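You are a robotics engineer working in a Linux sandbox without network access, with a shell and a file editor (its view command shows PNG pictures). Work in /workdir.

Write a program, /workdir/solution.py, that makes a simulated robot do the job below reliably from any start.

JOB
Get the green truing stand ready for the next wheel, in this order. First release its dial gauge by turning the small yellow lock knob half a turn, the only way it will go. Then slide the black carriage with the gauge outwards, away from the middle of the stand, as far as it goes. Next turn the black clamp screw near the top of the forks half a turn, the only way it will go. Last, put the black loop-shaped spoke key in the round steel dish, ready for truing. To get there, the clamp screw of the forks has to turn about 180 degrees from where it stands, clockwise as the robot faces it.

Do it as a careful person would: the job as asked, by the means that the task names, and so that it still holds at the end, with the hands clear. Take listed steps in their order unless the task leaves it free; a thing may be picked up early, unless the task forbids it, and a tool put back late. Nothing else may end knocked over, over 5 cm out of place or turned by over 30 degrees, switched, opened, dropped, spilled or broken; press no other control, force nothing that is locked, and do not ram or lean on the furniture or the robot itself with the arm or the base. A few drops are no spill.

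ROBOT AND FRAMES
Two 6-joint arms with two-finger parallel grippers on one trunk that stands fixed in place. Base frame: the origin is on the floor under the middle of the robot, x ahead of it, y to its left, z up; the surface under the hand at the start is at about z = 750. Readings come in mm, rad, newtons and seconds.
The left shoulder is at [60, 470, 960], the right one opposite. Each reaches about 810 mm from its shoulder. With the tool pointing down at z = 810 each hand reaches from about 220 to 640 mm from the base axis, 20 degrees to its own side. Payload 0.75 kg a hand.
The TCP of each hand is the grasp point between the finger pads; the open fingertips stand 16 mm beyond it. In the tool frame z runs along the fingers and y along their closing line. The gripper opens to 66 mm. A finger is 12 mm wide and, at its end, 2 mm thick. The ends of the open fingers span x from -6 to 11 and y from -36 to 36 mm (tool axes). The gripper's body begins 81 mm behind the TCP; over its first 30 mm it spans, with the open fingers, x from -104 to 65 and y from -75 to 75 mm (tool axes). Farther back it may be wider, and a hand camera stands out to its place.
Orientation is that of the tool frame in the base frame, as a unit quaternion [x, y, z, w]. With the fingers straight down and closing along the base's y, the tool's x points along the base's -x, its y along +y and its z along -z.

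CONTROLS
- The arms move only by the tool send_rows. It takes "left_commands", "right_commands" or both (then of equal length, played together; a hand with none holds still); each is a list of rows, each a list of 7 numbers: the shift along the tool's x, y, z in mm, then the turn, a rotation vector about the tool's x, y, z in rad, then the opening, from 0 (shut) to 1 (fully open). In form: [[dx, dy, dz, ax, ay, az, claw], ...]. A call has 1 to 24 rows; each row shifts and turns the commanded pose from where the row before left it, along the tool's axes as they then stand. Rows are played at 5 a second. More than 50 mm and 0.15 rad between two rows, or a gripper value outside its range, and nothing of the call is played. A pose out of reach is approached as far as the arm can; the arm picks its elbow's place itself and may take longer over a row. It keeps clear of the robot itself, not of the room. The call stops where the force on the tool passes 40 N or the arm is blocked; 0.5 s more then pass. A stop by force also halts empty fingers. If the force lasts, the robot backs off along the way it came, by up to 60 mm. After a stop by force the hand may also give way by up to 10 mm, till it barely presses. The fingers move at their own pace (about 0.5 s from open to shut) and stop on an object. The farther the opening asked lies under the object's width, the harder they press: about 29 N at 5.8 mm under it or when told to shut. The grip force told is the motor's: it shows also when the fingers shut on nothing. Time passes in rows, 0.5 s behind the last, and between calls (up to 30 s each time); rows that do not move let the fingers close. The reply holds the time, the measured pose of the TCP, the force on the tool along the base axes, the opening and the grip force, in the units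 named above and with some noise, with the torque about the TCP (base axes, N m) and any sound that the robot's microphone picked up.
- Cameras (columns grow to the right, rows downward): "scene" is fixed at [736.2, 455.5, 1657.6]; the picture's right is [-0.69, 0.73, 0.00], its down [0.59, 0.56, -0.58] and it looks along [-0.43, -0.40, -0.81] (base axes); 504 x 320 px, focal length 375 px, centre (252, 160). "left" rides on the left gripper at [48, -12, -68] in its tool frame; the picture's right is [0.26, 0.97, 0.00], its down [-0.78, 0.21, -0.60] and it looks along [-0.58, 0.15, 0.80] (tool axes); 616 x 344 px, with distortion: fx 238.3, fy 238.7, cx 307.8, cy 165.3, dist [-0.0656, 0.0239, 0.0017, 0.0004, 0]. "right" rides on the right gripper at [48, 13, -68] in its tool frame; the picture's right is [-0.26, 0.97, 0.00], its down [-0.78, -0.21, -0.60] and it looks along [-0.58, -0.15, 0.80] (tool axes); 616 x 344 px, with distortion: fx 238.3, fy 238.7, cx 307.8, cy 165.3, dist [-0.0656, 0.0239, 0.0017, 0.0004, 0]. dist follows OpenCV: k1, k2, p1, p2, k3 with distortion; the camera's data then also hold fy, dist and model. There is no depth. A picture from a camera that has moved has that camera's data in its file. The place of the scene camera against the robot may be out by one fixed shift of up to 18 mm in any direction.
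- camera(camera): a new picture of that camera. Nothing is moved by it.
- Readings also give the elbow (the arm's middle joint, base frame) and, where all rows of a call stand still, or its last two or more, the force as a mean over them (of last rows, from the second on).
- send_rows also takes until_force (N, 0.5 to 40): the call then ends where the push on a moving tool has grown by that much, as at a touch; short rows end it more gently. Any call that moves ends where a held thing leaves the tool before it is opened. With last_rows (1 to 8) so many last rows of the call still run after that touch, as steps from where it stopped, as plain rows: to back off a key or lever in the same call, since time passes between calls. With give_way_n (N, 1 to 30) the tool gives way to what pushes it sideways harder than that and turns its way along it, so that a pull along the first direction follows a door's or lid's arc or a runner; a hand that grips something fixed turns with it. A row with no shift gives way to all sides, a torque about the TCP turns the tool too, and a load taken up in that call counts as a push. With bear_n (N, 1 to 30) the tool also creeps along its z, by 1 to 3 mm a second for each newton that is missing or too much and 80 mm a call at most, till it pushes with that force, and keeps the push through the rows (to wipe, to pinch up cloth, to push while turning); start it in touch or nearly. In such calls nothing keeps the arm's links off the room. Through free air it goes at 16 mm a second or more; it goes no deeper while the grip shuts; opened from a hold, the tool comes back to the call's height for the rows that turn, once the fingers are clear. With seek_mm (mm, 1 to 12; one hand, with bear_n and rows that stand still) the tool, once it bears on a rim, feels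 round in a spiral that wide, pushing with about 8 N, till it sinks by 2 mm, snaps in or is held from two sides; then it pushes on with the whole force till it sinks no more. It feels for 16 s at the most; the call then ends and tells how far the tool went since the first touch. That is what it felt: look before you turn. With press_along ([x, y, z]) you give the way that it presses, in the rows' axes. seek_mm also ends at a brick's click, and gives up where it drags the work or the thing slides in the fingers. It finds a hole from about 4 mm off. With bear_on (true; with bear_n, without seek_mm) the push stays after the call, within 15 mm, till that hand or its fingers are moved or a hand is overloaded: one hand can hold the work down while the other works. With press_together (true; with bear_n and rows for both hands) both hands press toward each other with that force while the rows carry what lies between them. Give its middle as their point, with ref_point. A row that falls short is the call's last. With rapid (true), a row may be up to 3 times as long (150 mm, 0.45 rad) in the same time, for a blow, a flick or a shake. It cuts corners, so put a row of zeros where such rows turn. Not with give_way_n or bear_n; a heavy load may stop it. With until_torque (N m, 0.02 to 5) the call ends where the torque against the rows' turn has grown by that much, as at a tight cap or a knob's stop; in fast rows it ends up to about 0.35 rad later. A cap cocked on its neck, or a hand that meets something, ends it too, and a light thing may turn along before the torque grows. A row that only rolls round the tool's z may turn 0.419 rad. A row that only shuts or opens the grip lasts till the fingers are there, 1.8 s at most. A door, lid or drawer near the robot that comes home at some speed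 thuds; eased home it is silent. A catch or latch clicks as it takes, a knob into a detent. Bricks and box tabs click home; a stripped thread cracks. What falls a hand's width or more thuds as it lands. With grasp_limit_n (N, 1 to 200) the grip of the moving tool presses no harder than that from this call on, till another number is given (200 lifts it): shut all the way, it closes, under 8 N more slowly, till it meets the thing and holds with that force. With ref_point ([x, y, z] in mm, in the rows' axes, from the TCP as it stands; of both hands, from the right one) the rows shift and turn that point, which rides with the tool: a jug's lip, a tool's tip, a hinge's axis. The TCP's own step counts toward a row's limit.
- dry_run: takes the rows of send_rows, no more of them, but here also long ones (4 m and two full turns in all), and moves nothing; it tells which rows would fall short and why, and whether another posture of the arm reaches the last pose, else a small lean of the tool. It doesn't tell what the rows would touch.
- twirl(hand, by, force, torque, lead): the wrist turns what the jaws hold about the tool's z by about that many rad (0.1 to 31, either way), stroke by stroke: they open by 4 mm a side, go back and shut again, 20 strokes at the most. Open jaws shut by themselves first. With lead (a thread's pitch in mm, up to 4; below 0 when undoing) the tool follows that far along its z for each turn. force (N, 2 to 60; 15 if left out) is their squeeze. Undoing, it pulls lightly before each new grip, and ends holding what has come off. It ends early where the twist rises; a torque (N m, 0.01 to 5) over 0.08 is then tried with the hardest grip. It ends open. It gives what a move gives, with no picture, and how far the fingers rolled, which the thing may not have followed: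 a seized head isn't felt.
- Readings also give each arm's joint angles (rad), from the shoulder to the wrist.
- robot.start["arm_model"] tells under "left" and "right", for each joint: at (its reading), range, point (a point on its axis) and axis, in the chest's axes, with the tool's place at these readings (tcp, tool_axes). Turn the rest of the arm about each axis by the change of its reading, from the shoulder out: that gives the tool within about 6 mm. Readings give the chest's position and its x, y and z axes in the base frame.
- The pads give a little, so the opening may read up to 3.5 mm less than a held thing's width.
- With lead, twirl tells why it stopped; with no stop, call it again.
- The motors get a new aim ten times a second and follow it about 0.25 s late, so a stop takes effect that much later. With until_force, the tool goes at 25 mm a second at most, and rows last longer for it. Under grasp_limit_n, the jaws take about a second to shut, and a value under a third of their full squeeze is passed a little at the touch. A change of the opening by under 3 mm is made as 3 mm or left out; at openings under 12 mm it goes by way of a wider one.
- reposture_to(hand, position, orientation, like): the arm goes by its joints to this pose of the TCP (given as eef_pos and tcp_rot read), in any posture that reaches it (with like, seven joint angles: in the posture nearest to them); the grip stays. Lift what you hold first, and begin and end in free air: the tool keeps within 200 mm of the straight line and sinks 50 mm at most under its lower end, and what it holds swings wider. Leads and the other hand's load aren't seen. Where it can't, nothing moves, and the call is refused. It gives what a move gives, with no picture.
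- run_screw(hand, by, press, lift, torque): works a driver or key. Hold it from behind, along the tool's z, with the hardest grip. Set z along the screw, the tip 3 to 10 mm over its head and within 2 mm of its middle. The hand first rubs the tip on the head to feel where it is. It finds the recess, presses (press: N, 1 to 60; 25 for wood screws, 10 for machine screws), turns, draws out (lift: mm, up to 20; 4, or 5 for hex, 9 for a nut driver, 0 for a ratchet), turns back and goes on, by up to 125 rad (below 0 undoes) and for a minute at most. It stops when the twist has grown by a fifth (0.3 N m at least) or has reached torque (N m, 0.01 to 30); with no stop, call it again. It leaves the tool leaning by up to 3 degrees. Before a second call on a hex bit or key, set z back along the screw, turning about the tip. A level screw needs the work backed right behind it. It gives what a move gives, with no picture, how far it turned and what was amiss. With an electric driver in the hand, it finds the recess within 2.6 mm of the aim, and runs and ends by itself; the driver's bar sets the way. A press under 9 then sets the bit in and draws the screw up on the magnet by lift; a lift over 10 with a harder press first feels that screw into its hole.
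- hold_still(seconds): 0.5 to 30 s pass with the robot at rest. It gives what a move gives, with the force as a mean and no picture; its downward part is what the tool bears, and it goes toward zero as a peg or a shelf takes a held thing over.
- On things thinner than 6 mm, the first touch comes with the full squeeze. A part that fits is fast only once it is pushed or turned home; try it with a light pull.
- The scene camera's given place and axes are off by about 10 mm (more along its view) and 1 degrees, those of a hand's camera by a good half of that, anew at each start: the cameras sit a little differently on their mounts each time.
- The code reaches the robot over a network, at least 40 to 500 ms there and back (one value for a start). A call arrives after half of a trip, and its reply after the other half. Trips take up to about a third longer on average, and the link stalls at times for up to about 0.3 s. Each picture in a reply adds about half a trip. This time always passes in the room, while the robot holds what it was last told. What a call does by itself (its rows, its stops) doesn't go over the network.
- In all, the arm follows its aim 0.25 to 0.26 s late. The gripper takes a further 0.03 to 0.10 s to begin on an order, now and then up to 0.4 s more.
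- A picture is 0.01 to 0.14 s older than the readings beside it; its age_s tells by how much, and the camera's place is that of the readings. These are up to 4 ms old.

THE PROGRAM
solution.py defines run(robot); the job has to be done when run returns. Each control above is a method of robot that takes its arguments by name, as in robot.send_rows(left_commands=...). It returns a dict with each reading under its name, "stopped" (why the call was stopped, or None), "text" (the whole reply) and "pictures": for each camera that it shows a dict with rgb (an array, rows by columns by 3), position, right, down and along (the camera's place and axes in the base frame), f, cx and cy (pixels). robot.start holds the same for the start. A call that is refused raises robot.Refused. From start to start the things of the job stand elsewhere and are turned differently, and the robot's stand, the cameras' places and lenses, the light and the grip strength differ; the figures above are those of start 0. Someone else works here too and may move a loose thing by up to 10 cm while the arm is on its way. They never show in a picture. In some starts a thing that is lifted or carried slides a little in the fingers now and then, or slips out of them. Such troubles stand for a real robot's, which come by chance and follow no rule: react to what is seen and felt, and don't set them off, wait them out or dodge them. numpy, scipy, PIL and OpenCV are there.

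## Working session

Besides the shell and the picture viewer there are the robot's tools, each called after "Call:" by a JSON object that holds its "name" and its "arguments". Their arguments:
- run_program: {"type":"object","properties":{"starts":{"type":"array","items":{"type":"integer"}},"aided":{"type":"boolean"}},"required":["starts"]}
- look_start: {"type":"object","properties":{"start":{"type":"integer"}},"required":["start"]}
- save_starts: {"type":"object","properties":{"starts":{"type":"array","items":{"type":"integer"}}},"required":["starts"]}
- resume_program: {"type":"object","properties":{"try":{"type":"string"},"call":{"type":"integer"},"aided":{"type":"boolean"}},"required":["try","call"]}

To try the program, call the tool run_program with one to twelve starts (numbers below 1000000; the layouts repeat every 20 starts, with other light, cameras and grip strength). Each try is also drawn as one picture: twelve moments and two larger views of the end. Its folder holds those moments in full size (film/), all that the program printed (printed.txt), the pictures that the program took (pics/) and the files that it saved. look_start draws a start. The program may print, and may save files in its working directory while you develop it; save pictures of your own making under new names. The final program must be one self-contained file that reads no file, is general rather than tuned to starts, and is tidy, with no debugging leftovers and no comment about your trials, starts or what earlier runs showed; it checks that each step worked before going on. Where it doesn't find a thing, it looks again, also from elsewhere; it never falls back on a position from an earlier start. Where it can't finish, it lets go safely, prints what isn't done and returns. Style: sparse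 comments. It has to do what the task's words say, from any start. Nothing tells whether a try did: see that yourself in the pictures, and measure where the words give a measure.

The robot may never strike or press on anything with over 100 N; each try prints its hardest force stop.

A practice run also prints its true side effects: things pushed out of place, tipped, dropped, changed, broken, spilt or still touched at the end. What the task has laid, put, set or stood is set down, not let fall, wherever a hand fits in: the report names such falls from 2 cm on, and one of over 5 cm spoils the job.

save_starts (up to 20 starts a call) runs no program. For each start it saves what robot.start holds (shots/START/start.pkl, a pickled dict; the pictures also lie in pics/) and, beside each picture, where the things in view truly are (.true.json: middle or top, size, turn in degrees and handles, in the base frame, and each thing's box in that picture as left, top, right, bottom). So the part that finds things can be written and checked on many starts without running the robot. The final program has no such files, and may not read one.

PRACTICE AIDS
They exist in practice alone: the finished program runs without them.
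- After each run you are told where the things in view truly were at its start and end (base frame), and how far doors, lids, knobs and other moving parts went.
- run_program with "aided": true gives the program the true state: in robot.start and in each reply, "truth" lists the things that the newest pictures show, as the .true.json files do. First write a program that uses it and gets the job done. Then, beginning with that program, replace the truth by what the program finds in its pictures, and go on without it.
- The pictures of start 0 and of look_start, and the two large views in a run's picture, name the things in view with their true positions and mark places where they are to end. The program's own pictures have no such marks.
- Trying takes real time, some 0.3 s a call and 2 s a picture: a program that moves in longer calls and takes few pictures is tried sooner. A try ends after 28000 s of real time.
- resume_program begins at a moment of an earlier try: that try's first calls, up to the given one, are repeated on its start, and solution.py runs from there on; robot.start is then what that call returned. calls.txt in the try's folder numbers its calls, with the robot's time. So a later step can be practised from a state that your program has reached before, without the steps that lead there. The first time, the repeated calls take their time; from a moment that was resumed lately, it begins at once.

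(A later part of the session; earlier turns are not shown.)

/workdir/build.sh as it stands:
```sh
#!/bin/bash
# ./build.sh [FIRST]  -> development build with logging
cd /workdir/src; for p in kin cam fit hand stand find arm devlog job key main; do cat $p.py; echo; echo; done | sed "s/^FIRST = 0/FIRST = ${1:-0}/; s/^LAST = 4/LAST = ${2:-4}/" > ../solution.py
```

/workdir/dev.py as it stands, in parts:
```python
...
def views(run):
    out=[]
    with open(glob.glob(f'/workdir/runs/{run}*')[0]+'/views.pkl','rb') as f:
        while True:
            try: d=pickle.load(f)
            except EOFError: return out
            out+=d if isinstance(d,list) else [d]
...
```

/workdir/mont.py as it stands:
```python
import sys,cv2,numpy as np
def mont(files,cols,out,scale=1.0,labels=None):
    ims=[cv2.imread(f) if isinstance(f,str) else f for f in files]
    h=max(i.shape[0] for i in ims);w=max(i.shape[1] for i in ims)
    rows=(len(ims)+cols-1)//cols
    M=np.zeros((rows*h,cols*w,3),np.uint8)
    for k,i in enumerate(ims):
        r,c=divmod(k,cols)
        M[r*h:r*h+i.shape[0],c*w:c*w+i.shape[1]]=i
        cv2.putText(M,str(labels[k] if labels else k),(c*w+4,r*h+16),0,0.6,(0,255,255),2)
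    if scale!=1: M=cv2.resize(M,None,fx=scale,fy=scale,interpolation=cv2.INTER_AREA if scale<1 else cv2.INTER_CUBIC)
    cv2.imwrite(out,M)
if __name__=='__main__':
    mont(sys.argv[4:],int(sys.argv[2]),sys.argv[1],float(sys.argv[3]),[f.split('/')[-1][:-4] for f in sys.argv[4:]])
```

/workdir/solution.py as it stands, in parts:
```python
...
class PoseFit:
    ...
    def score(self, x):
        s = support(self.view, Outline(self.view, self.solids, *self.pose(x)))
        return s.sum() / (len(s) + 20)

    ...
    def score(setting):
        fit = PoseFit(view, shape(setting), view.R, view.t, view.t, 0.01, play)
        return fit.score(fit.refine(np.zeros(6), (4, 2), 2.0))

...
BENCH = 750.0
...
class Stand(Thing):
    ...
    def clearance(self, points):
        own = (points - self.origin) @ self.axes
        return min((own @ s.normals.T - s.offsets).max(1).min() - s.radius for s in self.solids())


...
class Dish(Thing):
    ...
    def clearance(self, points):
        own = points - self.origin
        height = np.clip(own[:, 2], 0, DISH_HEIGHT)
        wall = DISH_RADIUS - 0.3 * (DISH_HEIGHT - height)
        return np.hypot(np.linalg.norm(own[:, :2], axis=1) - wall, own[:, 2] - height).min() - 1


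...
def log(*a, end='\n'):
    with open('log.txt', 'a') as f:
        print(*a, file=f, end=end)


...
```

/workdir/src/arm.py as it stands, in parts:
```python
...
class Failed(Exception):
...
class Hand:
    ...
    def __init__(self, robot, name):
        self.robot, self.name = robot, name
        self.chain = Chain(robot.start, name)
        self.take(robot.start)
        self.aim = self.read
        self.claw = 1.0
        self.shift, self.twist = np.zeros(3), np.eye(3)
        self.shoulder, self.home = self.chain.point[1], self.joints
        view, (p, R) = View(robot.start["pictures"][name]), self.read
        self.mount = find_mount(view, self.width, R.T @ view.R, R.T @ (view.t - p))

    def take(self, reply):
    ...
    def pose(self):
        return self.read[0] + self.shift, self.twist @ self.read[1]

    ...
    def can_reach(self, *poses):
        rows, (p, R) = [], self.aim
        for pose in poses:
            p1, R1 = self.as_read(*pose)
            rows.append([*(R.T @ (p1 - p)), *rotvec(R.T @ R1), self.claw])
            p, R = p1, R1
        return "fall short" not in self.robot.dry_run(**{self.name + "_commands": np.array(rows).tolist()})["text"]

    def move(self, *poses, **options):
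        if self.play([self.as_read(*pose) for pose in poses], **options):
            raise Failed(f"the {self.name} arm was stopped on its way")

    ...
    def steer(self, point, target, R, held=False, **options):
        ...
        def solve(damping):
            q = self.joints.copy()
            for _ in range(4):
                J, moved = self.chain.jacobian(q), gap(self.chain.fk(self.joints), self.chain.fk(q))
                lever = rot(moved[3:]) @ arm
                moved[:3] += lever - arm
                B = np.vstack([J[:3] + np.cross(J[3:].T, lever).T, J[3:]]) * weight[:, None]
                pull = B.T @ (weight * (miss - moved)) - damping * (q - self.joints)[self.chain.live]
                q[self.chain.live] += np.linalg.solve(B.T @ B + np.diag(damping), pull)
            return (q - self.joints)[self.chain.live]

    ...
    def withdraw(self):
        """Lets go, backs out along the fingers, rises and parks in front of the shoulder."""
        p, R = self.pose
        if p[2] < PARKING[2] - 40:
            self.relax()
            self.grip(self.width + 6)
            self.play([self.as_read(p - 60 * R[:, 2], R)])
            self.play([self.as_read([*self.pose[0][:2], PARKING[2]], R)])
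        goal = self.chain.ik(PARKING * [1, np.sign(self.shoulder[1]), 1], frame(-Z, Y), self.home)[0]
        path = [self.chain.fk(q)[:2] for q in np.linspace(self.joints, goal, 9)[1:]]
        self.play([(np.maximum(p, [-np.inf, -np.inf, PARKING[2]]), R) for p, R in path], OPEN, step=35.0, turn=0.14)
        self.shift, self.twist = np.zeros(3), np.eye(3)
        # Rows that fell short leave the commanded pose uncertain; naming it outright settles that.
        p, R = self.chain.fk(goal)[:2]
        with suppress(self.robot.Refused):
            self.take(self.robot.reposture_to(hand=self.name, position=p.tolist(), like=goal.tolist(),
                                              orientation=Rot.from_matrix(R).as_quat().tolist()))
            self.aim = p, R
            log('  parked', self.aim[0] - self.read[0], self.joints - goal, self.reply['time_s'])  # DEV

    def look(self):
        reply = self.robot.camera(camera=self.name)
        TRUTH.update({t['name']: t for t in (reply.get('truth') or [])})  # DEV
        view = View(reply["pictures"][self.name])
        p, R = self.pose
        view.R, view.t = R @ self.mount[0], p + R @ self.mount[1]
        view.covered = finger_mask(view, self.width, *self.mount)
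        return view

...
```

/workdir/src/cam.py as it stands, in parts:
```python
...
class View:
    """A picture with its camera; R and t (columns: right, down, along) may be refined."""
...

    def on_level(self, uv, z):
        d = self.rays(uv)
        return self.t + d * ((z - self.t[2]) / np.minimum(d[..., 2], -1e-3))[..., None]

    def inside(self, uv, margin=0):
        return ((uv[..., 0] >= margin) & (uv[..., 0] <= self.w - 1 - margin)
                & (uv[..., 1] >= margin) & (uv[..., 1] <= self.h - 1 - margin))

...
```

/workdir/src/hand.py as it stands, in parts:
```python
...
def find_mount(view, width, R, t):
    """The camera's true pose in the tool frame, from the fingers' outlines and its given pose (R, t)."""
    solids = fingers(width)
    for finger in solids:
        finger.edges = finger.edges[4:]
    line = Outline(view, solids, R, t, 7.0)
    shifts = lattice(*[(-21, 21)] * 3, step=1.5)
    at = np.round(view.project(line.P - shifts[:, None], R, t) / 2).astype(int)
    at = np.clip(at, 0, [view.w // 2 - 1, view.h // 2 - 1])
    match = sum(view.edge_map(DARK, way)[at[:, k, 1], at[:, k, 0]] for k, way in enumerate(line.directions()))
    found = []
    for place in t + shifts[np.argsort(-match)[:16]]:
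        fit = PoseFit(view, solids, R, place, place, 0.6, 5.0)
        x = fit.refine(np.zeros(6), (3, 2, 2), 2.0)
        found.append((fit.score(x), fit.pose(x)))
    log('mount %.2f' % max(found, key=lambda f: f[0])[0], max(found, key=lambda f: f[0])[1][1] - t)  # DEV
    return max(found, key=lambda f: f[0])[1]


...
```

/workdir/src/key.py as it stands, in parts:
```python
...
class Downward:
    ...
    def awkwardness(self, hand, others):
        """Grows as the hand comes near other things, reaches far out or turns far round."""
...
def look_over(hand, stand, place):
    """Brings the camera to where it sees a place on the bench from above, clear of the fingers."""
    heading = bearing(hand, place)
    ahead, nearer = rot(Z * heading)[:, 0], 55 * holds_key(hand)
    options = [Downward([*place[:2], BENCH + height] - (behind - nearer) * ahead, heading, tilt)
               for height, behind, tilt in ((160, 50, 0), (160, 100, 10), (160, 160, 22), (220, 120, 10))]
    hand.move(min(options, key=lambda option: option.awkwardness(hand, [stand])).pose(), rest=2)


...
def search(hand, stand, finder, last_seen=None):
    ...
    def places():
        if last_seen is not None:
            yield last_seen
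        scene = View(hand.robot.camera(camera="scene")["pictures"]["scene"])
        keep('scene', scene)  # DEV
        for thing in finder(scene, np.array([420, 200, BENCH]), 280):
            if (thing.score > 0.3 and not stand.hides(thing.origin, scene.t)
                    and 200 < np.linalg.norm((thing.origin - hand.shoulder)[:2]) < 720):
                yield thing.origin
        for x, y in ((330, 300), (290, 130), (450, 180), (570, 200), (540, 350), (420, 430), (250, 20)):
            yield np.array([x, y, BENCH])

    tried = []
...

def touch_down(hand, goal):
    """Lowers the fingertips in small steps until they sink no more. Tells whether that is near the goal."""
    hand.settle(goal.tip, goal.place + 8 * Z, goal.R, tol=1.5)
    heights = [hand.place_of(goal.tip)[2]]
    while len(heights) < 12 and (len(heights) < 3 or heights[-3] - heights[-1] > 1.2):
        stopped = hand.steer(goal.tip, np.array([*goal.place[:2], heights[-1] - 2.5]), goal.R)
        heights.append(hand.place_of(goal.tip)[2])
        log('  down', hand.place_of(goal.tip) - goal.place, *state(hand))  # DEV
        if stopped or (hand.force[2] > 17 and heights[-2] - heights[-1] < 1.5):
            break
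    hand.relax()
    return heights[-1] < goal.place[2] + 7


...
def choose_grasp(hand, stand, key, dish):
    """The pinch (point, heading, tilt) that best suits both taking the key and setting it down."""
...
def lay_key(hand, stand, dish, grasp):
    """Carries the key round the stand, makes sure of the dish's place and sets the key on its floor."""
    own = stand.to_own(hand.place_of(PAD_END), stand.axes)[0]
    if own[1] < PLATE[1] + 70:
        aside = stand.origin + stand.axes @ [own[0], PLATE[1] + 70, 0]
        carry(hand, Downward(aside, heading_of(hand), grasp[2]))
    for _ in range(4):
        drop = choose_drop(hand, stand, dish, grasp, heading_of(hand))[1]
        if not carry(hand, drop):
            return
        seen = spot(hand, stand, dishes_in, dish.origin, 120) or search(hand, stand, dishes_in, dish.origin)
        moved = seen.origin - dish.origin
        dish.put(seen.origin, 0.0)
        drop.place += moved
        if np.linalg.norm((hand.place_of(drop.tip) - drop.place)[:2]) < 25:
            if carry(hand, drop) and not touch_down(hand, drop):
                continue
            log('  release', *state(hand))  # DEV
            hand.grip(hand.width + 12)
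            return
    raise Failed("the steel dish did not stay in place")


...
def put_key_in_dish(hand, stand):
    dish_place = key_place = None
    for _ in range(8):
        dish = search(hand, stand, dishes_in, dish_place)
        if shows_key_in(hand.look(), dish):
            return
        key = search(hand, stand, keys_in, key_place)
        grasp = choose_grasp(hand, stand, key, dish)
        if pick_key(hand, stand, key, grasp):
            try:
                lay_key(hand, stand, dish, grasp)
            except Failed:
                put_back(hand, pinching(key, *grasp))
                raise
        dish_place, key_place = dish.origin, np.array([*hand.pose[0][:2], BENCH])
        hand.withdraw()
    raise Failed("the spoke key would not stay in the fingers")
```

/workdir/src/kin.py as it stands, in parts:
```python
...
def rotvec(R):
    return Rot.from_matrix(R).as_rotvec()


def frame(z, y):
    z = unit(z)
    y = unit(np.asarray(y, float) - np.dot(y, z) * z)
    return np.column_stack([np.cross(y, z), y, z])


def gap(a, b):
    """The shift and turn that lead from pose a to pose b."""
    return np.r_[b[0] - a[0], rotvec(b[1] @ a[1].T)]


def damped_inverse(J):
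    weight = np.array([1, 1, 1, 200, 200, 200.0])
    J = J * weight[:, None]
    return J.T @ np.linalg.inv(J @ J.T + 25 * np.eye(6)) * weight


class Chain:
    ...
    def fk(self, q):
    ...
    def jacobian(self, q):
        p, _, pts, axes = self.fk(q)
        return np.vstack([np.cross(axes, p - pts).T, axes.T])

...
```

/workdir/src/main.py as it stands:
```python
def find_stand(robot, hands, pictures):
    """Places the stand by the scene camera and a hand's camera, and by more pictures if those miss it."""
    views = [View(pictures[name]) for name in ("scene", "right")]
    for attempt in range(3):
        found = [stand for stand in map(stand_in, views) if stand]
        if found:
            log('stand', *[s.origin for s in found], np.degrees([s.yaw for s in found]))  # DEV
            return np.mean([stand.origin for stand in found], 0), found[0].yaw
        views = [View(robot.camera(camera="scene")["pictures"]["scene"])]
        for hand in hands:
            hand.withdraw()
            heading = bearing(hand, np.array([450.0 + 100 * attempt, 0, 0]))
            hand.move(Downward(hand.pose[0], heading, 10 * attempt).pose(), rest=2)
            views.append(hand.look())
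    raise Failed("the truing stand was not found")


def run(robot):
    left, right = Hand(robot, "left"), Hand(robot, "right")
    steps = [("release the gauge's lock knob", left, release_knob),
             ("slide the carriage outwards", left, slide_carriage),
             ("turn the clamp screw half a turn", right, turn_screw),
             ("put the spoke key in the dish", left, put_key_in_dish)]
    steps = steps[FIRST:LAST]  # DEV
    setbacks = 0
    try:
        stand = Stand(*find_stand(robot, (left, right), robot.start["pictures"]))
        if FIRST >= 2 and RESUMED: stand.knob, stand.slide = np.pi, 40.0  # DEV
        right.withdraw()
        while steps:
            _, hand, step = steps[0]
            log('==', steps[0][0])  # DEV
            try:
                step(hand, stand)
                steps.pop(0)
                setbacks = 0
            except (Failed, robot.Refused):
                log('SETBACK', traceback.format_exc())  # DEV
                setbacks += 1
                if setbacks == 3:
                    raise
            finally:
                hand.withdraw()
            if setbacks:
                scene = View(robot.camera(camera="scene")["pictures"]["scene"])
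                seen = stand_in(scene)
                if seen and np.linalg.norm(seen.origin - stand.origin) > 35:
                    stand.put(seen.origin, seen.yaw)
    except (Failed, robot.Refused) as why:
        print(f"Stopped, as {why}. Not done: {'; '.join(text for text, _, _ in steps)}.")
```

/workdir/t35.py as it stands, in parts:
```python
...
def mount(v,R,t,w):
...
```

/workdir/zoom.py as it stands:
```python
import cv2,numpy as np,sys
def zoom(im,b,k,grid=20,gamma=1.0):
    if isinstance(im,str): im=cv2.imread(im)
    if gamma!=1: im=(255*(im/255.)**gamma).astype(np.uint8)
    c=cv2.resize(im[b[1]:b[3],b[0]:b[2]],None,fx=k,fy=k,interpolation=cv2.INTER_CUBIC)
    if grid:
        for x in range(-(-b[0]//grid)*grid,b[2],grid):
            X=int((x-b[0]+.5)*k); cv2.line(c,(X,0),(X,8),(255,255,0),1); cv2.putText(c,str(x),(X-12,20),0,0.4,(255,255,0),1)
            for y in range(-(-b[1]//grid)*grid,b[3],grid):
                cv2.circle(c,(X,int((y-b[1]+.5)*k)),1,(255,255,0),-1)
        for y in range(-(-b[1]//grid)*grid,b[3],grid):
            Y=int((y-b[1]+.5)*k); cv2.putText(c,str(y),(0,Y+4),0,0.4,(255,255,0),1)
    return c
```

Call:
{"name": "run_program", "arguments": {"starts": [48,62,46,50,56,53], "aided": true}}

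```text
start 48: the program ran to its end; ended at 410 s after 272 calls; force stops 0; side effects: none; picture: runs/023_start48/film.png
truly, at the start (base frame, mm): lock knob of the gauge middle [431.0, 58.0, 781.0], turned to 180.0 degrees (shut 0.0, open 180.0); gauge carriage middle [431.0, 23.0, 837.0], slid to 0.0 (shut 0.0, open 40.0); clamp screw of the forks middle [395.0, -100.0, 940.0], turned to 0.0 degrees (shut 0.0, open 1080.0); spoke key middle [303.0, 152.0, 754.0], turned -70.0 degrees; steel parts dish middle [546.0, 216.0, 771.0], turned -144.0 degrees; moving fork middle [437.0, -100.0, 954.0], slid to 0.0 (shut 0.0, open 7.0); gauge plunger middle [483.0, 21.0, 863.0], slid to -0.0 (shut 0.0, open 8.0); truing stand middle [500.0, -65.0, 879.0], turned -180.0 degrees
truly, at the end (base frame, mm): lock knob of the gauge middle [391.0, 58.0, 781.0], turned to 0.0 degrees (shut 0.0, open 180.0); gauge carriage middle [391.0, 23.0, 837.0], slid to 40.0 (shut 0.0, open 40.0); clamp screw of the forks middle [395.0, -100.0, 940.0], turned to 181.4 degrees (shut 0.0, open 1080.0); spoke key middle [541.0, 218.0, 768.0], turned -58.0 degrees; steel parts dish middle [546.0, 216.0, 771.0], turned -144.0 degrees; moving fork middle [438.0, -100.0, 954.0], slid to 1.2 (shut 0.0, open 7.0); gauge plunger middle [443.0, 22.0, 863.0], slid to -0.0 (shut 0.0, open 8.0); truing stand middle [500.0, -65.0, 879.0], turned 180.0 degrees; spoke 2 anticlockwise of the valve hole middle [627.0, -517.0, 862.0], turned to -0.0 degrees (shut 0.0, open 25.0)
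truly, parts that move: lock knob of the gauge turns from 0 (shut) to 180 (open) degrees: 180 at the start, -0 to 180 on the way, 0 at the end; gauge carriage slides from 0 (shut) to 40 (open) mm: 0 at the start, 0 to 40 on the way, 40 at the end; clamp screw of the forks turns from 0 (shut) to 1080 (open) degrees: 0 at the start, 0 to 181.4 on the way, 181.4 at the end; moving fork slides from 0 (shut) to 7 (open) mm: 0 at the start, 0 to 1.2 on the way, 1.2 at the end; gauge plunger slides from 0 (shut) to 8 (open) mm: -0 at the start, -0 to -0 on the way, -0 at the end; spoke 2 anticlockwise of the valve hole turns from 0 (shut) to 25 (open) degrees: -0 at the start, -0 to -0 on the way, -0 at the end; gauge needle turns from -5 (shut) to 600 (open) degrees: -0 at the start, -0 to -0 on the way, -0 at the end; spoke 4 anticlockwise of the valve hole turns from 0 (shut) to 25 (open) degrees: -0 at the start, -0 to -0 on the way, -0 at the end

start 62: the program ran to its end; ended at 471 s after 269 calls; force stops 0; side effects: none; picture: runs/023_start62/film.png
truly, at the start (base frame, mm): lock knob of the gauge middle [431.0, 58.0, 781.0], turned to 180.0 degrees (shut 0.0, open 180.0); gauge carriage middle [431.0, 23.0, 837.0], slid to 0.0 (shut 0.0, open 40.0); clamp screw of the forks middle [395.0, -100.0, 940.0], turned to 0.0 degrees (shut 0.0, open 1080.0); spoke key middle [262.0, 229.0, 754.0], turned 26.0 degrees; steel parts dish middle [562.0, 280.0, 771.0], turned -26.0 degrees; moving fork middle [437.0, -100.0, 954.0], slid to 0.0 (shut 0.0, open 7.0); truing stand middle [500.0, -65.0, 879.0], turned 180.0 degrees
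truly, at the end (base frame, mm): lock knob of the gauge middle [391.0, 58.0, 781.0], turned to 0.0 degrees (shut 0.0, open 180.0); gauge carriage middle [391.0, 23.0, 837.0], slid to 40.0 (shut 0.0, open 40.0); clamp screw of the forks middle [395.0, -100.0, 940.0], turned to 177.5 degrees (shut 0.0, open 1080.0); spoke key middle [558.0, 281.0, 768.0], turned 6.0 degrees; steel parts dish middle [562.0, 280.0, 771.0], turned -26.0 degrees; moving fork middle [438.0, -100.0, 954.0], slid to 1.2 (shut 0.0, open 7.0); gauge plunger middle [443.0, 21.0, 863.0], slid to -0.0 (shut 0.0, open 8.0); truing stand middle [500.0, -65.0, 879.0], turned 180.0 degrees; spoke 2 anticlockwise of the valve hole middle [627.0, -517.0, 862.0], turned to -0.0 degrees (shut 0.0, open 25.0); spoke 4 anticlockwise of the valve hole middle [628.0, -533.0, 867.0], turned to -0.0 degrees (shut 0.0, open 25.0); spoke 28 anticlockwise of the valve hole middle [653.0, -461.0, 846.0], turned to -0.0 degrees (shut 0.0, open 25.0)
truly, parts that move: lock knob of the gauge turns from 0 (shut) to 180 (open) degrees: 180 at the start, -0 to 180 on the way, 0 at the end; gauge carriage slides from 0 (shut) to 40 (open) mm: 0 at the start, 0 to 40 on the way, 40 at the end; clamp screw of the forks turns from 0 (shut) to 1080 (open) degrees: 0 at the start, 0 to 177.5 on the way, 177.5 at the end; moving fork slides from 0 (shut) to 7 (open) mm: 0 at the start, 0 to 1.2 on the way, 1.2 at the end; spoke 28 anticlockwise of the valve hole turns from 0 (shut) to 25 (open) degrees: -0 at the start, -0 to -0 on the way, -0 at the end; gauge needle turns from -5 (shut) to 600 (open) degrees: -0 at the start, -0 to -0 on the way, -0 at the end; gauge plunger slides from 0 (shut) to 8 (open) mm: -0 at the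 start, -0 to -0 on the way, -0 at the end; spoke 4 anticlockwise of the valve hole turns from 0 (shut) to 25 (open) degrees: -0 at the start, -0 to -0 on the way, -0 at the end

start 46: the program ran to its end; ended at 477 s after 266 calls; force stops 0; side effects: none; picture: runs/023_start46/film.png
truly, at the start (base frame, mm): lock knob of the gauge middle [381.0, 58.0, 781.0], turned to 180.0 degrees (shut 0.0, open 180.0); gauge carriage middle [381.0, 23.0, 837.0], slid to 0.0 (shut 0.0, open 40.0); clamp screw of the forks middle [345.0, -100.0, 940.0], turned to 0.0 degrees (shut 0.0, open 1080.0); spoke key middle [289.0, 266.0, 754.0], turned -51.0 degrees; steel parts dish middle [464.0, 238.0, 771.0], turned 115.0 degrees; moving fork middle [387.0, -100.0, 954.0], slid to 0.0 (shut 0.0, open 7.0); gauge needle middle [381.0, 32.0, 867.0], turned to -0.0 degrees (shut -5.0, open 600.0); gauge plunger middle [433.0, 21.0, 863.0], slid to -0.0 (shut 0.0, open 8.0); truing stand middle [450.0, -65.0, 879.0], turned 180.0 degrees
truly, at the end (base frame, mm): lock knob of the gauge middle [341.0, 58.0, 781.0], turned to 0.0 degrees (shut 0.0, open 180.0); gauge carriage middle [341.0, 23.0, 837.0], slid to 40.0 (shut 0.0, open 40.0); clamp screw of the forks middle [345.0, -100.0, 940.0], turned to 180.8 degrees (shut 0.0, open 1080.0); spoke key middle [462.0, 238.0, 768.0], turned -28.0 degrees; steel parts dish middle [464.0, 238.0, 771.0], turned 115.0 degrees; moving fork middle [388.0, -100.0, 954.0], slid to 1.2 (shut 0.0, open 7.0); truing stand middle [450.0, -65.0, 879.0], turned 180.0 degrees; spoke 2 anticlockwise of the valve hole middle [577.0, -517.0, 862.0], turned to -0.0 degrees (shut 0.0, open 25.0); spoke 28 anticlockwise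 of the valve hole middle [603.0, -461.0, 846.0], turned to -0.0 degrees (shut 0.0, open 25.0); spoke 4 anticlockwise of the valve hole middle [578.0, -533.0, 867.0], turned to -0.0 degrees (shut 0.0, open 25.0); spoke 27 anticlockwise of the valve hole middle [592.0, -468.0, 822.0], turned to -0.0 degrees (shut 0.0, open 25.0); spoke 26 anticlockwise of the valve hole middle [614.0, -452.0, 838.0], turned to -0.0 degrees (shut 0.0, open 25.0); spoke 3 anticlockwise of the valve hole middle [571.0, -542.0, 842.0], turned to -0.0 degrees (shut 0.0, open 25.0); spoke 5 anticlockwise of the valve hole middle [574.0, -558.0, 842.0], turned to 0.0 degrees (shut 0.0, open 25.0)
truly, parts that move: lock knob of the gauge turns from 0 (shut) to 180 (open) degrees: 180 at the start, -0 to 180 on the way, 0 at the end; gauge carriage slides from 0 (shut) to 40 (open) mm: 0 at the start, 0 to 40 on the way, 40 at the end; clamp screw of the forks turns from 0 (shut) to 1080 (open) degrees: 0 at the start, 0 to 180.9 on the way, 180.8 at the end; moving fork slides from 0 (shut) to 7 (open) mm: 0 at the start, 0 to 1.2 on the way, 1.2 at the end; gauge needle turns from -5 (shut) to 600 (open) degrees: -0 at the start, -0 to -0 on the way, -0 at the end; gauge plunger slides from 0 (shut) to 8 (open) mm: -0 at the start, -0 to -0 on the way, -0 at the end; spoke 2 anticlockwise of the valve hole turns from 0 (shut) to 25 (open) degrees: -0 at the start, -0 to -0 on the way, -0 at the end; spoke 28 anticlockwise of the valve hole turns from 0 (shut) to 25 (open) degrees: -0 at the start, -0 to -0 on the way, -0 at the end

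start 50: the program ran to its end; ended at 432 s after 259 calls; force stops 0; side effects: none; picture: runs/023_start50/film.png
truly, at the start (base frame, mm): lock knob of the gauge middle [481.0, 108.0, 781.0], turned to 180.0 degrees (shut 0.0, open 180.0); gauge carriage middle [481.0, 73.0, 837.0], slid to 0.0 (shut 0.0, open 40.0); clamp screw of the forks middle [445.0, -50.0, 940.0], turned to 0.0 degrees (shut 0.0, open 1080.0); spoke key middle [361.0, 324.0, 754.0], turned -161.0 degrees; steel parts dish middle [564.0, 271.0, 771.0], turned 160.0 degrees; moving fork middle [487.0, -50.0, 954.0], slid to 0.0 (shut 0.0, open 7.0); gauge needle middle [481.0, 82.0, 867.0], turned to -0.0 degrees (shut -5.0, open 600.0); gauge plunger middle [533.0, 71.0, 863.0], slid to -0.0 (shut 0.0, open 8.0); truing stand middle [550.0, -15.0, 879.0], turned -180.0 degrees
truly, at the end (base frame, mm): lock knob of the gauge middle [441.0, 108.0, 781.0], turned to 0.0 degrees (shut 0.0, open 180.0); gauge carriage middle [441.0, 73.0, 837.0], slid to 40.0 (shut 0.0, open 40.0); clamp screw of the forks middle [445.0, -50.0, 940.0], turned to 180.9 degrees (shut 0.0, open 1080.0); spoke key middle [537.0, 228.0, 768.0], turned -177.0 degrees; steel parts dish middle [536.0, 225.0, 771.0], turned 159.0 degrees; moving fork middle [488.0, -50.0, 954.0], slid to 1.2 (shut 0.0, open 7.0)
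truly, parts that move: lock knob of the gauge turns from 0 (shut) to 180 (open) degrees: 180 at the start, -0 to 180 on the way, 0 at the end; gauge carriage slides from 0 (shut) to 40 (open) mm: 0 at the start, 0 to 40 on the way, 40 at the end; clamp screw of the forks turns from 0 (shut) to 1080 (open) degrees: 0 at the start, 0 to 180.9 on the way, 180.9 at the end; moving fork slides from 0 (shut) to 7 (open) mm: 0 at the start, 0 to 1.2 on the way, 1.2 at the end; gauge needle turns from -5 (shut) to 600 (open) degrees: -0 at the start, -0 to -0 on the way, -0 at the end; gauge plunger slides from 0 (shut) to 8 (open) mm: -0 at the start, -0 to -0 on the way, -0 at the end

start 56: the program ran to its end; ended at 375 s after 250 calls; force stops 0; side effects: none; picture: runs/023_start56/film.png
truly, at the start (base frame, mm): lock knob of the gauge middle [381.0, 58.0, 781.0], turned to 180.0 degrees (shut 0.0, open 180.0); gauge carriage middle [381.0, 23.0, 837.0], slid to 0.0 (shut 0.0, open 40.0); clamp screw of the forks middle [345.0, -100.0, 940.0], turned to 0.0 degrees (shut 0.0, open 1080.0); spoke key middle [290.0, 268.0, 754.0], turned -89.0 degrees; steel parts dish middle [452.0, 186.0, 771.0], turned 88.0 degrees; moving fork middle [387.0, -100.0, 954.0], slid to 0.0 (shut 0.0, open 7.0); gauge plunger middle [433.0, 21.0, 863.0], slid to -0.0 (shut 0.0, open 8.0); truing stand middle [450.0, -65.0, 879.0], turned 180.0 degrees
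truly, at the end (base frame, mm): lock knob of the gauge middle [341.0, 58.0, 781.0], turned to 0.0 degrees (shut 0.0, open 180.0); gauge carriage middle [341.0, 23.0, 837.0], slid to 40.0 (shut 0.0, open 40.0); clamp screw of the forks middle [345.0, -100.0, 940.0], turned to 180.9 degrees (shut 0.0, open 1080.0); spoke key middle [446.0, 189.0, 768.0], turned -60.0 degrees; steel parts dish middle [452.0, 186.0, 771.0], turned 88.0 degrees; moving fork middle [388.0, -100.0, 954.0], slid to 1.2 (shut 0.0, open 7.0); spoke 2 anticlockwise of the valve hole middle [577.0, -517.0, 862.0], turned to -0.0 degrees (shut 0.0, open 25.0); truing stand middle [450.0, -65.0, 879.0], turned 180.0 degrees; spoke 28 anticlockwise of the valve hole middle [603.0, -461.0, 846.0], turned to -0.0 degrees (shut 0.0, open 25.0); spoke 4 anticlockwise of the valve hole middle [578.0, -533.0, 867.0], turned to -0.0 degrees (shut 0.0, open 25.0); spoke 27 anticlockwise of the valve hole middle [592.0, -468.0, 822.0], turned to -0.0 degrees (shut 0.0, open 25.0); spoke 26 anticlockwise of the valve hole middle [614.0, -452.0, 838.0], turned to -0.0 degrees (shut 0.0, open 25.0); spoke 3 anticlockwise of the valve hole middle [571.0, -542.0, 842.0], turned to -0.0 degrees (shut 0.0, open 25.0); spoke 5 anticlockwise of the valve hole middle [574.0, -558.0, 842.0], turned to 0.0 degrees (shut 0.0, open 25.0)
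truly, parts that move: lock knob of the gauge turns from 0 (shut) to 180 (open) degrees: 180 at the start, -0 to 180 on the way, 0 at the end; gauge carriage slides from 0 (shut) to 40 (open) mm: 0 at the start, 0 to 40 on the way, 40 at the end; clamp screw of the forks turns from 0 (shut) to 1080 (open) degrees: 0 at the start, 0 to 180.9 on the way, 180.9 at the end; moving fork slides from 0 (shut) to 7 (open) mm: 0 at the start, 0 to 1.2 on the way, 1.2 at the end; gauge plunger slides from 0 (shut) to 8 (open) mm: -0 at the start, -0 to -0 on the way, -0 at the end; gauge needle turns from -5 (shut) to 600 (open) degrees: -0 at the start, -0 to -0 on the way, -0 at the end; spoke 4 anticlockwise of the valve hole turns from 0 (shut) to 25 (open) degrees: -0 at the start, -0 to -0 on the way, -0 at the end; spoke 2 anticlockwise of the valve hole turns from 0 (shut) to 25 (open) degrees: -0 at the start, -0 to -0 on the way, -0 at the end

start 53: the program ran to its end; ended at 434 s after 276 calls; force stops 1, the hardest at 40 N; side effects: none; picture: runs/023_start53/film.png
truly, at the start (base frame, mm): lock knob of the gauge middle [481.0, 58.0, 781.0], turned to 180.0 degrees (shut 0.0, open 180.0); gauge carriage middle [481.0, 23.0, 837.0], slid to 0.0 (shut 0.0, open 40.0); clamp screw of the forks middle [445.0, -100.0, 940.0], turned to 0.0 degrees (shut 0.0, open 1080.0); spoke key middle [533.0, 168.0, 754.0], turned 45.0 degrees; steel parts dish middle [619.0, 308.0, 771.0], turned 86.0 degrees; moving fork middle [487.0, -100.0, 954.0], slid to 0.0 (shut 0.0, open 7.0); truing stand middle [550.0, -65.0, 879.0], turned 180.0 degrees
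truly, at the end (base frame, mm): lock knob of the gauge middle [441.0, 58.0, 781.0], turned to 0.0 degrees (shut 0.0, open 180.0); gauge carriage middle [441.0, 23.0, 837.0], slid to 40.0 (shut 0.0, open 40.0); clamp screw of the forks middle [445.0, -100.0, 940.0], turned to 177.8 degrees (shut 0.0, open 1080.0); spoke key middle [620.0, 304.0, 768.0], turned 138.0 degrees; steel parts dish middle [619.0, 308.0, 771.0], turned 86.0 degrees; moving fork middle [488.0, -100.0, 954.0], slid to 1.2 (shut 0.0, open 7.0)
truly, parts that move: lock knob of the gauge turns from 0 (shut) to 180 (open) degrees: 180 at the start, -0 to 180 on the way, 0 at the end; gauge carriage slides from 0 (shut) to 40 (open) mm: 0 at the start, 0 to 40 on the way, 40 at the end; clamp screw of the forks turns from 0 (shut) to 1080 (open) degrees: 0 at the start, 0 to 177.8 on the way, 177.8 at the end; moving fork slides from 0 (shut) to 7 (open) mm: 0 at the start, 0 to 1.2 on the way, 1.2 at the end; gauge needle turns from -5 (shut) to 600 (open) degrees: -0 at the start, -0 to -0 on the way, -0 at the end; gauge plunger slides from 0 (shut) to 8 (open) mm: -0 at the start, -0 to -0 on the way, -0 at the end
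```

```bash
cd /workdir && cat > t44.py <<'E'
from dev import *
for r in sys.argv[1:]:
    last=None
    for i,d in enumerate(views(r)):
        t=d['truth'];now=tuple(tuple(t[n]['centre'][:2])+(t[n]['yaw'],) if n in t else None for n in('steel parts dish','spoke key'))
        if now!=last: print(r,i,d['tag'],d['t'].round(),now)
        last=now
E
python t44.py 023_start50 020_start48 | head -14; sed -n '/== put the spoke/,$p' runs/023_start50/log.txt | grep -v -E "down|carried" | cut -c1-120; grep -B3 STOP runs/023_start53/log.txt | cut -c1-150
```

```text
023_start50 0 knob [-79. 245. 124.] ((536.0, 225.0, 159.0), (361.0, 324.0, -161.0))
023_start50 17 spot [485. 229. 884.] ((536.0, 225.0, 159.0), (534.0, 224.0, -177.0))
023_start50 18 spot [438. 262. 988.] ((536.0, 225.0, 159.0), (537.0, 228.0, -177.0))
020_start48 0 knob [-84. 235. 123.] ((546.0, 216.0, -144.0), (303.0, 152.0, -70.0))
020_start48 7 slide [-87. 244. 103.] ((614.0, 196.0, -145.0), (303.0, 152.0, -70.0))
020_start48 8 slide [-124.  206.   90.] ((630.0, 191.0, -146.0), (303.0, 152.0, -70.0))
020_start48 17 spot [547. 197. 868.] ((630.0, 191.0, -146.0), (630.0, 196.0, -26.0))
020_start48 18 spot [469. 253. 953.] ((630.0, 191.0, -146.0), (551.0, 251.0, -26.0))
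020_start48 20 spot [296. 136. 988.] ((630.0, 191.0, -146.0), (354.0, 119.0, -53.0))
020_start48 21 spot [291. 306. 982.] ((630.0, 191.0, -146.0), (350.0, 309.0, -33.0))
020_start48 22 spot [256. 155. 989.] ((630.0, 191.0, -146.0), (314.0, 135.0, -56.0))
020_start48 23 spot [409. 193. 989.] ((630.0, 191.0, -146.0), (469.0, 190.0, -37.0))
020_start48 24 spot [476. 233. 981.] ((630.0, 191.0, -146.0), (547.0, 234.0, -29.0))
020_start48 25 spot [470. 254. 953.] ((630.0, 191.0, -146.0), (552.0, 251.0, -27.0))
== put the spoke key in the dish
  look at [552. 236. 750.]
    spot Dish 0.90 0.74 [534.1 221.7 750. ] -0 [ 0.4  0.4 -4.7] [ 0.4 -0.4  0. ]
    in dish [(0.34, 78), (0.32, 77)]
  look at [374. 334. 750.]
    spot Key 0.91 0.60 [358.6 318.6 750. ] -159 [ 0.3  0.5 -5.9] [ 0.4 -0.3 -0. ]
pick (array([ -6. , -18.3,   0. ]), 3.141592653589793, 0) 48.05355990231089
    spot Key 0.94 0.66 [358.8 321.3 750. ] -159 [ 0.2  0.4 -4.9] [ 0.3 -0.1 -0. ]
    spot Key 0.91 0.63 [358.4 322.5 750. ] -160 [-0.1  0.5 -4.6] [ 0.4  0.1 -0. ]
  shut lag [1 1 0] F [-5  0 12] 13 w 6.4
  lifted [-2.9  1.8 12.1] lag [ 9 -3 14] F [ -2  -2 -10] 10 w 5.9
    spot Dish 0.49 0.74 [534.8 225.3 750. ] -1 [-0.1  1.3 -2.7] [ 1.1  0.1 -0. ]
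  release lag [-2  0 -2] F [-11   6  13] 18 w 4.8
left STOP None ['row 10 (row 10: the arm is stretched; short by 7.0 mm and 0.0 rad)'] [-15.3   6.8  -5.5]
  parked [-1.1  0.5  2.8] [ 0.  0.  0.  0. -0. -0.  0.] 418.2
  look at [534.8 225.3 750. ]
    spot Dish 0.91 0.76 [533.2 220.7 750. ] 0 [ 0.2  0.1 -3.9] [ 0.1 -0.1  0. ]
    in dish [(0.92, 6), (0.88, 6)]
  parked [-2.7  0.1  6.9] [-0.  0.  0.  0.  0.  0. -0.] 431.4
    spot Key 0.73 0.39 [537.7 171.4 750. ] 40 [ 0.2  0.2 -2.3] [ 0.2 -0.2  0. ]
  down [-2.8  2.8  0.3] lag [ 1 -2  1] F [ 6 -4  5] 9 w 24.1
  down [-2.3  2.3 -1.1] lag [ 4 -5 -2] F [-23  14  15] 31 w 25.3
left STOP stopped in row 2 (left hand): the force on the tool passed its limit at 40 N (the readings are from after the stop); the commanded pose is n
--
  down [ 1.2 -1.  -0.5] lag [-2  3 -5] F [18 -5  3] 19 w 6.9
  down [ 1.2 -1.  -0.6] lag [-3  4 -6] F [22 -7  7] 24 w 6.9
  release lag [-1  2 -3] F [-6  1  1] 6 w 6.9
left STOP None ['row 9 (row 9: the arm is stretched; short by 5.0 mm and 0.0 rad)'] [-11.5   2.9  -1.7]
```

View /workdir/runs/023_start50/film.png

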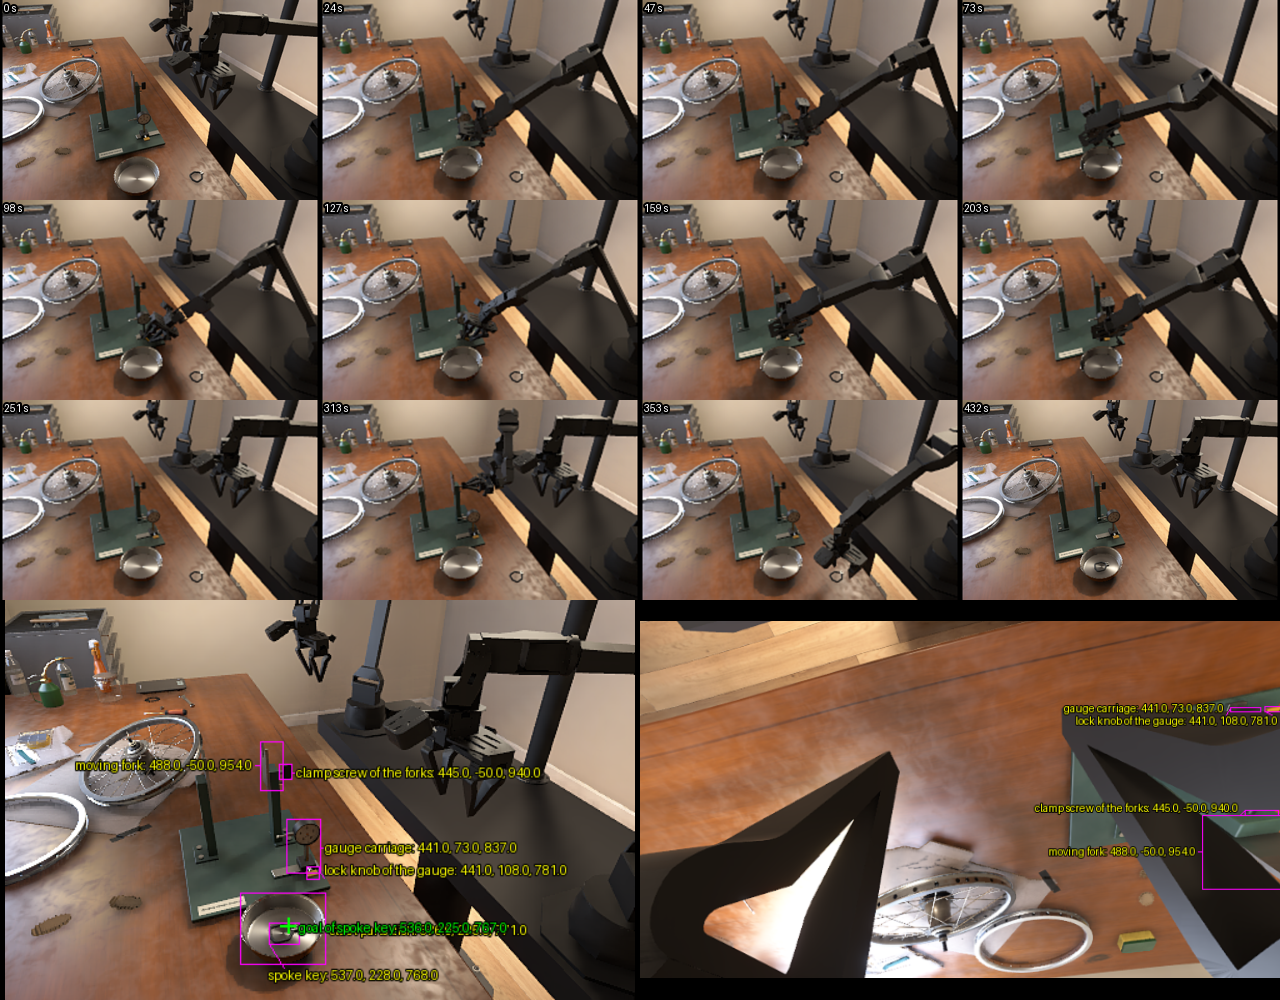

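```bash
cd /workdir && cat src/kin.py && grep -n "^import\|^from" src/{kin,cam,fit,hand,stand,find,arm,job,key,main}.py; python -m pyflakes --version 2>&1 | head -1
```

```text
from contextlib import suppress
from functools import cache, partial

import numpy as np
from scipy.spatial.transform import Rotation as Rot


X, Y, Z = np.eye(3)


def unit(v):
    v = np.asarray(v, float)
    return v / np.linalg.norm(v)


def rot(v):
    return Rot.from_rotvec(np.asarray(v, float)).as_matrix()


def rotvec(R):
    return Rot.from_matrix(R).as_rotvec()


def frame(z, y):
    z = unit(z)
    y = unit(np.asarray(y, float) - np.dot(y, z) * z)
    return np.column_stack([np.cross(y, z), y, z])


def gap(a, b):
    """The shift and turn that lead from pose a to pose b."""
    return np.r_[b[0] - a[0], rotvec(b[1] @ a[1].T)]


def damped_inverse(J):
    weight = np.array([1, 1, 1, 200, 200, 200.0])
    J = J * weight[:, None]
    return J.T @ np.linalg.inv(J @ J.T + 25 * np.eye(6)) * weight


class Chain:
    def __init__(self, start, hand):
        m = start["arm_model"][hand]
        self.at = np.array(m["at"], float)
        self.range = np.array(m["range"], float)
        C = np.array(start["chest axes"], float).T
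        o = np.array(start["chest position"], float)
        self.point = np.array(m["point"], float) @ C.T + o
        self.axis = np.array(m["axis"], float) @ C.T
        self.tcp = C @ np.array(m["tcp"], float) + o
        self.R = Rot.from_matrix(C @ np.array(m["tool_axes"], float).T).as_matrix()
        self.live = [i for i in range(7) if np.linalg.norm(self.axis[i]) > 0.5]

    def fk(self, q):
        R, t = np.eye(3), np.zeros(3)
        pts, axes = [], []
        for i in self.live:
            a = unit(self.axis[i])
            pts.append(R @ self.point[i] + t)
            axes.append(R @ a)
            Ri = rot(a * (q[i] - self.at[i]))
            t = t + R @ (self.point[i] - Ri @ self.point[i])
            R = R @ Ri
        return R @ self.tcp + t, R @ self.R, np.array(pts), np.array(axes)

    def jacobian(self, q):
        p, _, pts, axes = self.fk(q)
        return np.vstack([np.cross(axes, p - pts).T, axes.T])

    def ik(self, p, R, q0):
        q = np.array(q0, float)
        for _ in range(80):
            pc, Rc, pts, axes = self.fk(q)
            e = np.r_[p - pc, 200 * rotvec(R @ Rc.T)]
            if np.linalg.norm(e) < 0.05:
                break
            J = np.vstack([np.cross(axes, pc - pts).T, 200 * axes.T])
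            dq = J.T @ np.linalg.solve(J @ J.T + 25 * np.eye(6), e)
            q[self.live] += dq * min(1, 0.3 / np.abs(dq).max())
            q = np.clip(q, self.range[:, 0], self.range[:, 1])
        return q, np.linalg.norm(e)
src/kin.py:1:from contextlib import suppress
src/kin.py:2:from functools import cache, partial
src/kin.py:4:import numpy as np
src/kin.py:5:from scipy.spatial.transform import Rotation as Rot
src/cam.py:1:import cv2
src/cam.py:2:from scipy import ndimage
python3.13: No module named pyflakes
```

```bash
cd /workdir && python - <<'E'
s=open('src/kin.py').read()
s=s.replace('''from contextlib import suppress
from functools import cache, partial

import numpy as np
from scipy.spatial.transform import Rotation as Rot

''','''"""Readies the truing stand: lock knob, carriage, clamp screw, then the spoke key into the dish.

The arm's readings are corrected by fitting outlines of the things to the hand cameras' pictures.
Lengths are in mm; a pose is a position and a rotation matrix.
"""
from contextlib import suppress
from functools import cache, partial

import cv2
import numpy as np
from scipy import ndimage
from scipy.spatial.transform import Rotation as Rot
''')
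s=s.replace('''        for _ in range(80):
            pc, Rc, pts, axes = self.fk(q)
            e = np.r_[p - pc, 200 * rotvec(R @ Rc.T)]
            if np.linalg.norm(e) < 0.05:
                break
            J = np.vstack([np.cross(axes, pc - pts).T, 200 * axes.T])
            dq = J.T @ np.linalg.solve(J @ J.T + 25 * np.eye(6), e)
            q[self.live] += dq * min(1, 0.3 / np.abs(dq).max())
            q = np.clip(q, self.range[:, 0], self.range[:, 1])
        return q, np.linalg.norm(e)''','''        for _ in range(80):
            change = damped_inverse(self.jacobian(q)) @ gap(self.fk(q), (p, R))
            if np.abs(change).max() < 1e-5:
                break
            q[self.live] += change * min(1, 0.3 / np.abs(change).max())
            q = np.clip(q, self.range[:, 0], self.range[:, 1])
        return q''')
s=s.replace('''class Chain:
''','''class Chain:
    """The kinematics of one arm."""

''')
open('src/kin.py','w').write(s)
s=open('src/cam.py').read()
s=s.replace('''import cv2
from scipy import ndimage


''','')
a=s.index("    def on_level");b=s.index("    def inside")
s=s[:a]+s[b:]
open('src/cam.py','w').write(s)

s=open('src/hand.py').read()
s=s.replace('''    """The camera's true pose in the tool frame, from the fingers' outlines and its given pose (R, t)."""''','''    """The camera's true pose in the tool frame, near the given (R, t), and how well the fingers then fit."""''')
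s=s.replace('''        found.append((fit.score(x), fit.pose(x)))
    log('mount %.2f' % max(found, key=lambda f: f[0])[0], max(found, key=lambda f: f[0])[1][1] - t)  # DEV
    return max(found, key=lambda f: f[0])[1]''','''        found.append((fit.pose(x), fit.score(x)))
    return max(found, key=lambda f: f[1])''')
open('src/hand.py','w').write(s)

s=open('src/arm.py').read()
s=s.replace('''        view, (p, R) = View(robot.start["pictures"][name]), self.read
        self.mount = find_mount(view, self.width, R.T @ view.R, R.T @ (view.t - p))
''','''        self.mount = None
''')
s=s.replace("frame(-Z, Y), self.home)[0]","frame(-Z, Y), self.home)")
s=s.replace('''    def look(self):''','''    def find_camera(self):
        picture = self.robot.start["pictures"][self.name]
        for attempt in range(4):
            view, (p, R) = View(picture), self.read
            self.mount, score = find_mount(view, self.width, R.T @ view.R, R.T @ (view.t - p))
            log('mount %.2f' % score, self.mount[1] - R.T @ (view.t - p))  # DEV
            if score > 0.64 - 0.04 * attempt:
                return
            self.withdraw()
            p, R = self.pose
            self.move((p + 50 * attempt * X, R), rest=2)
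            picture = self.robot.camera(camera=self.name)["pictures"][self.name]
        raise Failed(f"the {self.name} fingers could not be made out")

    def look(self):''')
open('src/arm.py','w').write(s)

s=open('src/key.py').read()
s=s.replace('''    hand.move(min(options, key=lambda option: option.awkwardness(hand, [stand])).pose(), rest=2)
''','''    for option in sorted(options, key=lambda option: option.awkwardness(hand, [stand])):
        if hand.can_reach(option.pose()):
            return hand.move(option.pose(), rest=2)
''')
s=s.replace('''        for x, y in ((330, 300), (290, 130), (450, 180), (570, 200), (540, 350), (420, 430), (250, 20)):
            yield np.array([x, y, BENCH])
''','''        for x in range(270, 600, 150):
            for y in range(20, 400, 170):
                place = np.array([x, y, BENCH])
                if stand.clearance(place[None]) > 25:
                    yield place
''')
s=s.replace("    return heights[-1] < goal.place[2] + 7","    return heights[-1] < goal.place[2] + slack")
s=s.replace("def touch_down(hand, goal):","def touch_down(hand, goal, slack=7.0):")
s=s.replace('''    for _ in range(4):
        drop = choose_drop''','''    for attempt in range(5):
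        drop = choose_drop''')
s=s.replace("not touch_down(hand, drop):","not touch_down(hand, drop, 12 + 3 * attempt):")
s=s.replace('''raise Failed("the steel dish did not stay in place")''','''raise Failed("the spoke key could not be set down in the dish")''')
s=s.replace('''        grasp = choose_grasp(hand, stand, key, dish)
''','''        if np.linalg.norm(key.origin - dish.origin) < 45:
            return
        grasp = choose_grasp(hand, stand, key, dish)
''')
s=s.replace("            except Failed:\n                put_back","            except Exception:\n                put_back")
open('src/key.py','w').write(s)

s=open('src/main.py').read()
s=s.replace('''    try:
        stand = Stand(*find_stand(robot, (left, right), robot.start["pictures"]))
''','''    troubles = Failed, robot.Refused, np.linalg.LinAlgError
    try:
        left.find_camera()
        right.find_camera()
        stand = Stand(*find_stand(robot, (left, right)))
''')
s=s.replace("except (Failed, robot.Refused):","except troubles:").replace("except (Failed, robot.Refused) as why:","except troubles as why:")
s=s.replace("def find_stand(robot, hands, pictures):","def find_stand(robot, hands):").replace('views = [View(pictures[name]) for','views = [View(robot.start["pictures"][name]) for')
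open('src/main.py','w').write(s)
E
cat > final.py <<'E'
"""Builds the tidy solution.py (no DEV lines) and lists names that are never used."""
import ast,re,collections
parts=[open(f'/workdir/src/{p}.py').read() for p in 'kin cam fit hand stand find arm job key main'.split()]
s='\n\n\n'.join('\n'.join(l for l in p.strip('\n').split('\n') if '# DEV' not in l) for p in parts)+'\n'
open('/workdir/solution.py','w').write(s)
tree=ast.parse(s);used=collections.Counter()
for n in ast.walk(tree):
    if isinstance(n,ast.Name) and isinstance(n.ctx,ast.Load): used[n.id]+=1
    if isinstance(n,ast.Attribute) and isinstance(n.ctx,ast.Load): used[n.attr]+=1
names=set()
for n in ast.walk(tree):
    if isinstance(n,(ast.FunctionDef,ast.ClassDef)): names.add(n.name)
    if isinstance(n,ast.Name) and isinstance(n.ctx,ast.Store): names.add(n.id)
    if isinstance(n,ast.Attribute) and isinstance(n.ctx,ast.Store): names.add(n.attr)
    if isinstance(n,ast.arg): names.add(n.arg)
import builtins
imp={'np','cv2','Rot','ndimage','suppress','cache','partial'}
print('unused',sorted(n for n in names if not used[n] and not n.startswith('_')))
print('undefined',sorted({n.id for n in ast.walk(tree) if isinstance(n,ast.Name)}-names-imp-set(dir(builtins))))
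print(len(s.split('\n')),'lines; longest',max(map(len,s.split('\n'))))
E
python final.py; grep -h "in dish" runs/0{19,20,23}*/log.txt | grep -oE "\[\([0-9.]+, [0-9]+" | tr -d '[(' | sort | awk '{printf "%s%s ",$1,$2}'
```

```text
unused []
undefined ['why']
1368 lines; longest 120
0.3,77 0.31,75 0.31,86 0.33,76 0.34,78 0.35,77 0.35,91 0.36,78 0.36,85 0.36,87 0.37,75 0.37,86 0.38,75 0.4,88 0.46,90 0.48,90 0.78,12 0.82,9 0.83,4 0.84,7 0.88,3 0.89,4 0.89,4 0.9,3 0.9,3 0.9,9 0.91,4 0.92,6 0.97,1 
```

```bash
cd /workdir && ./build.sh 3
```

```text
(no output)
```

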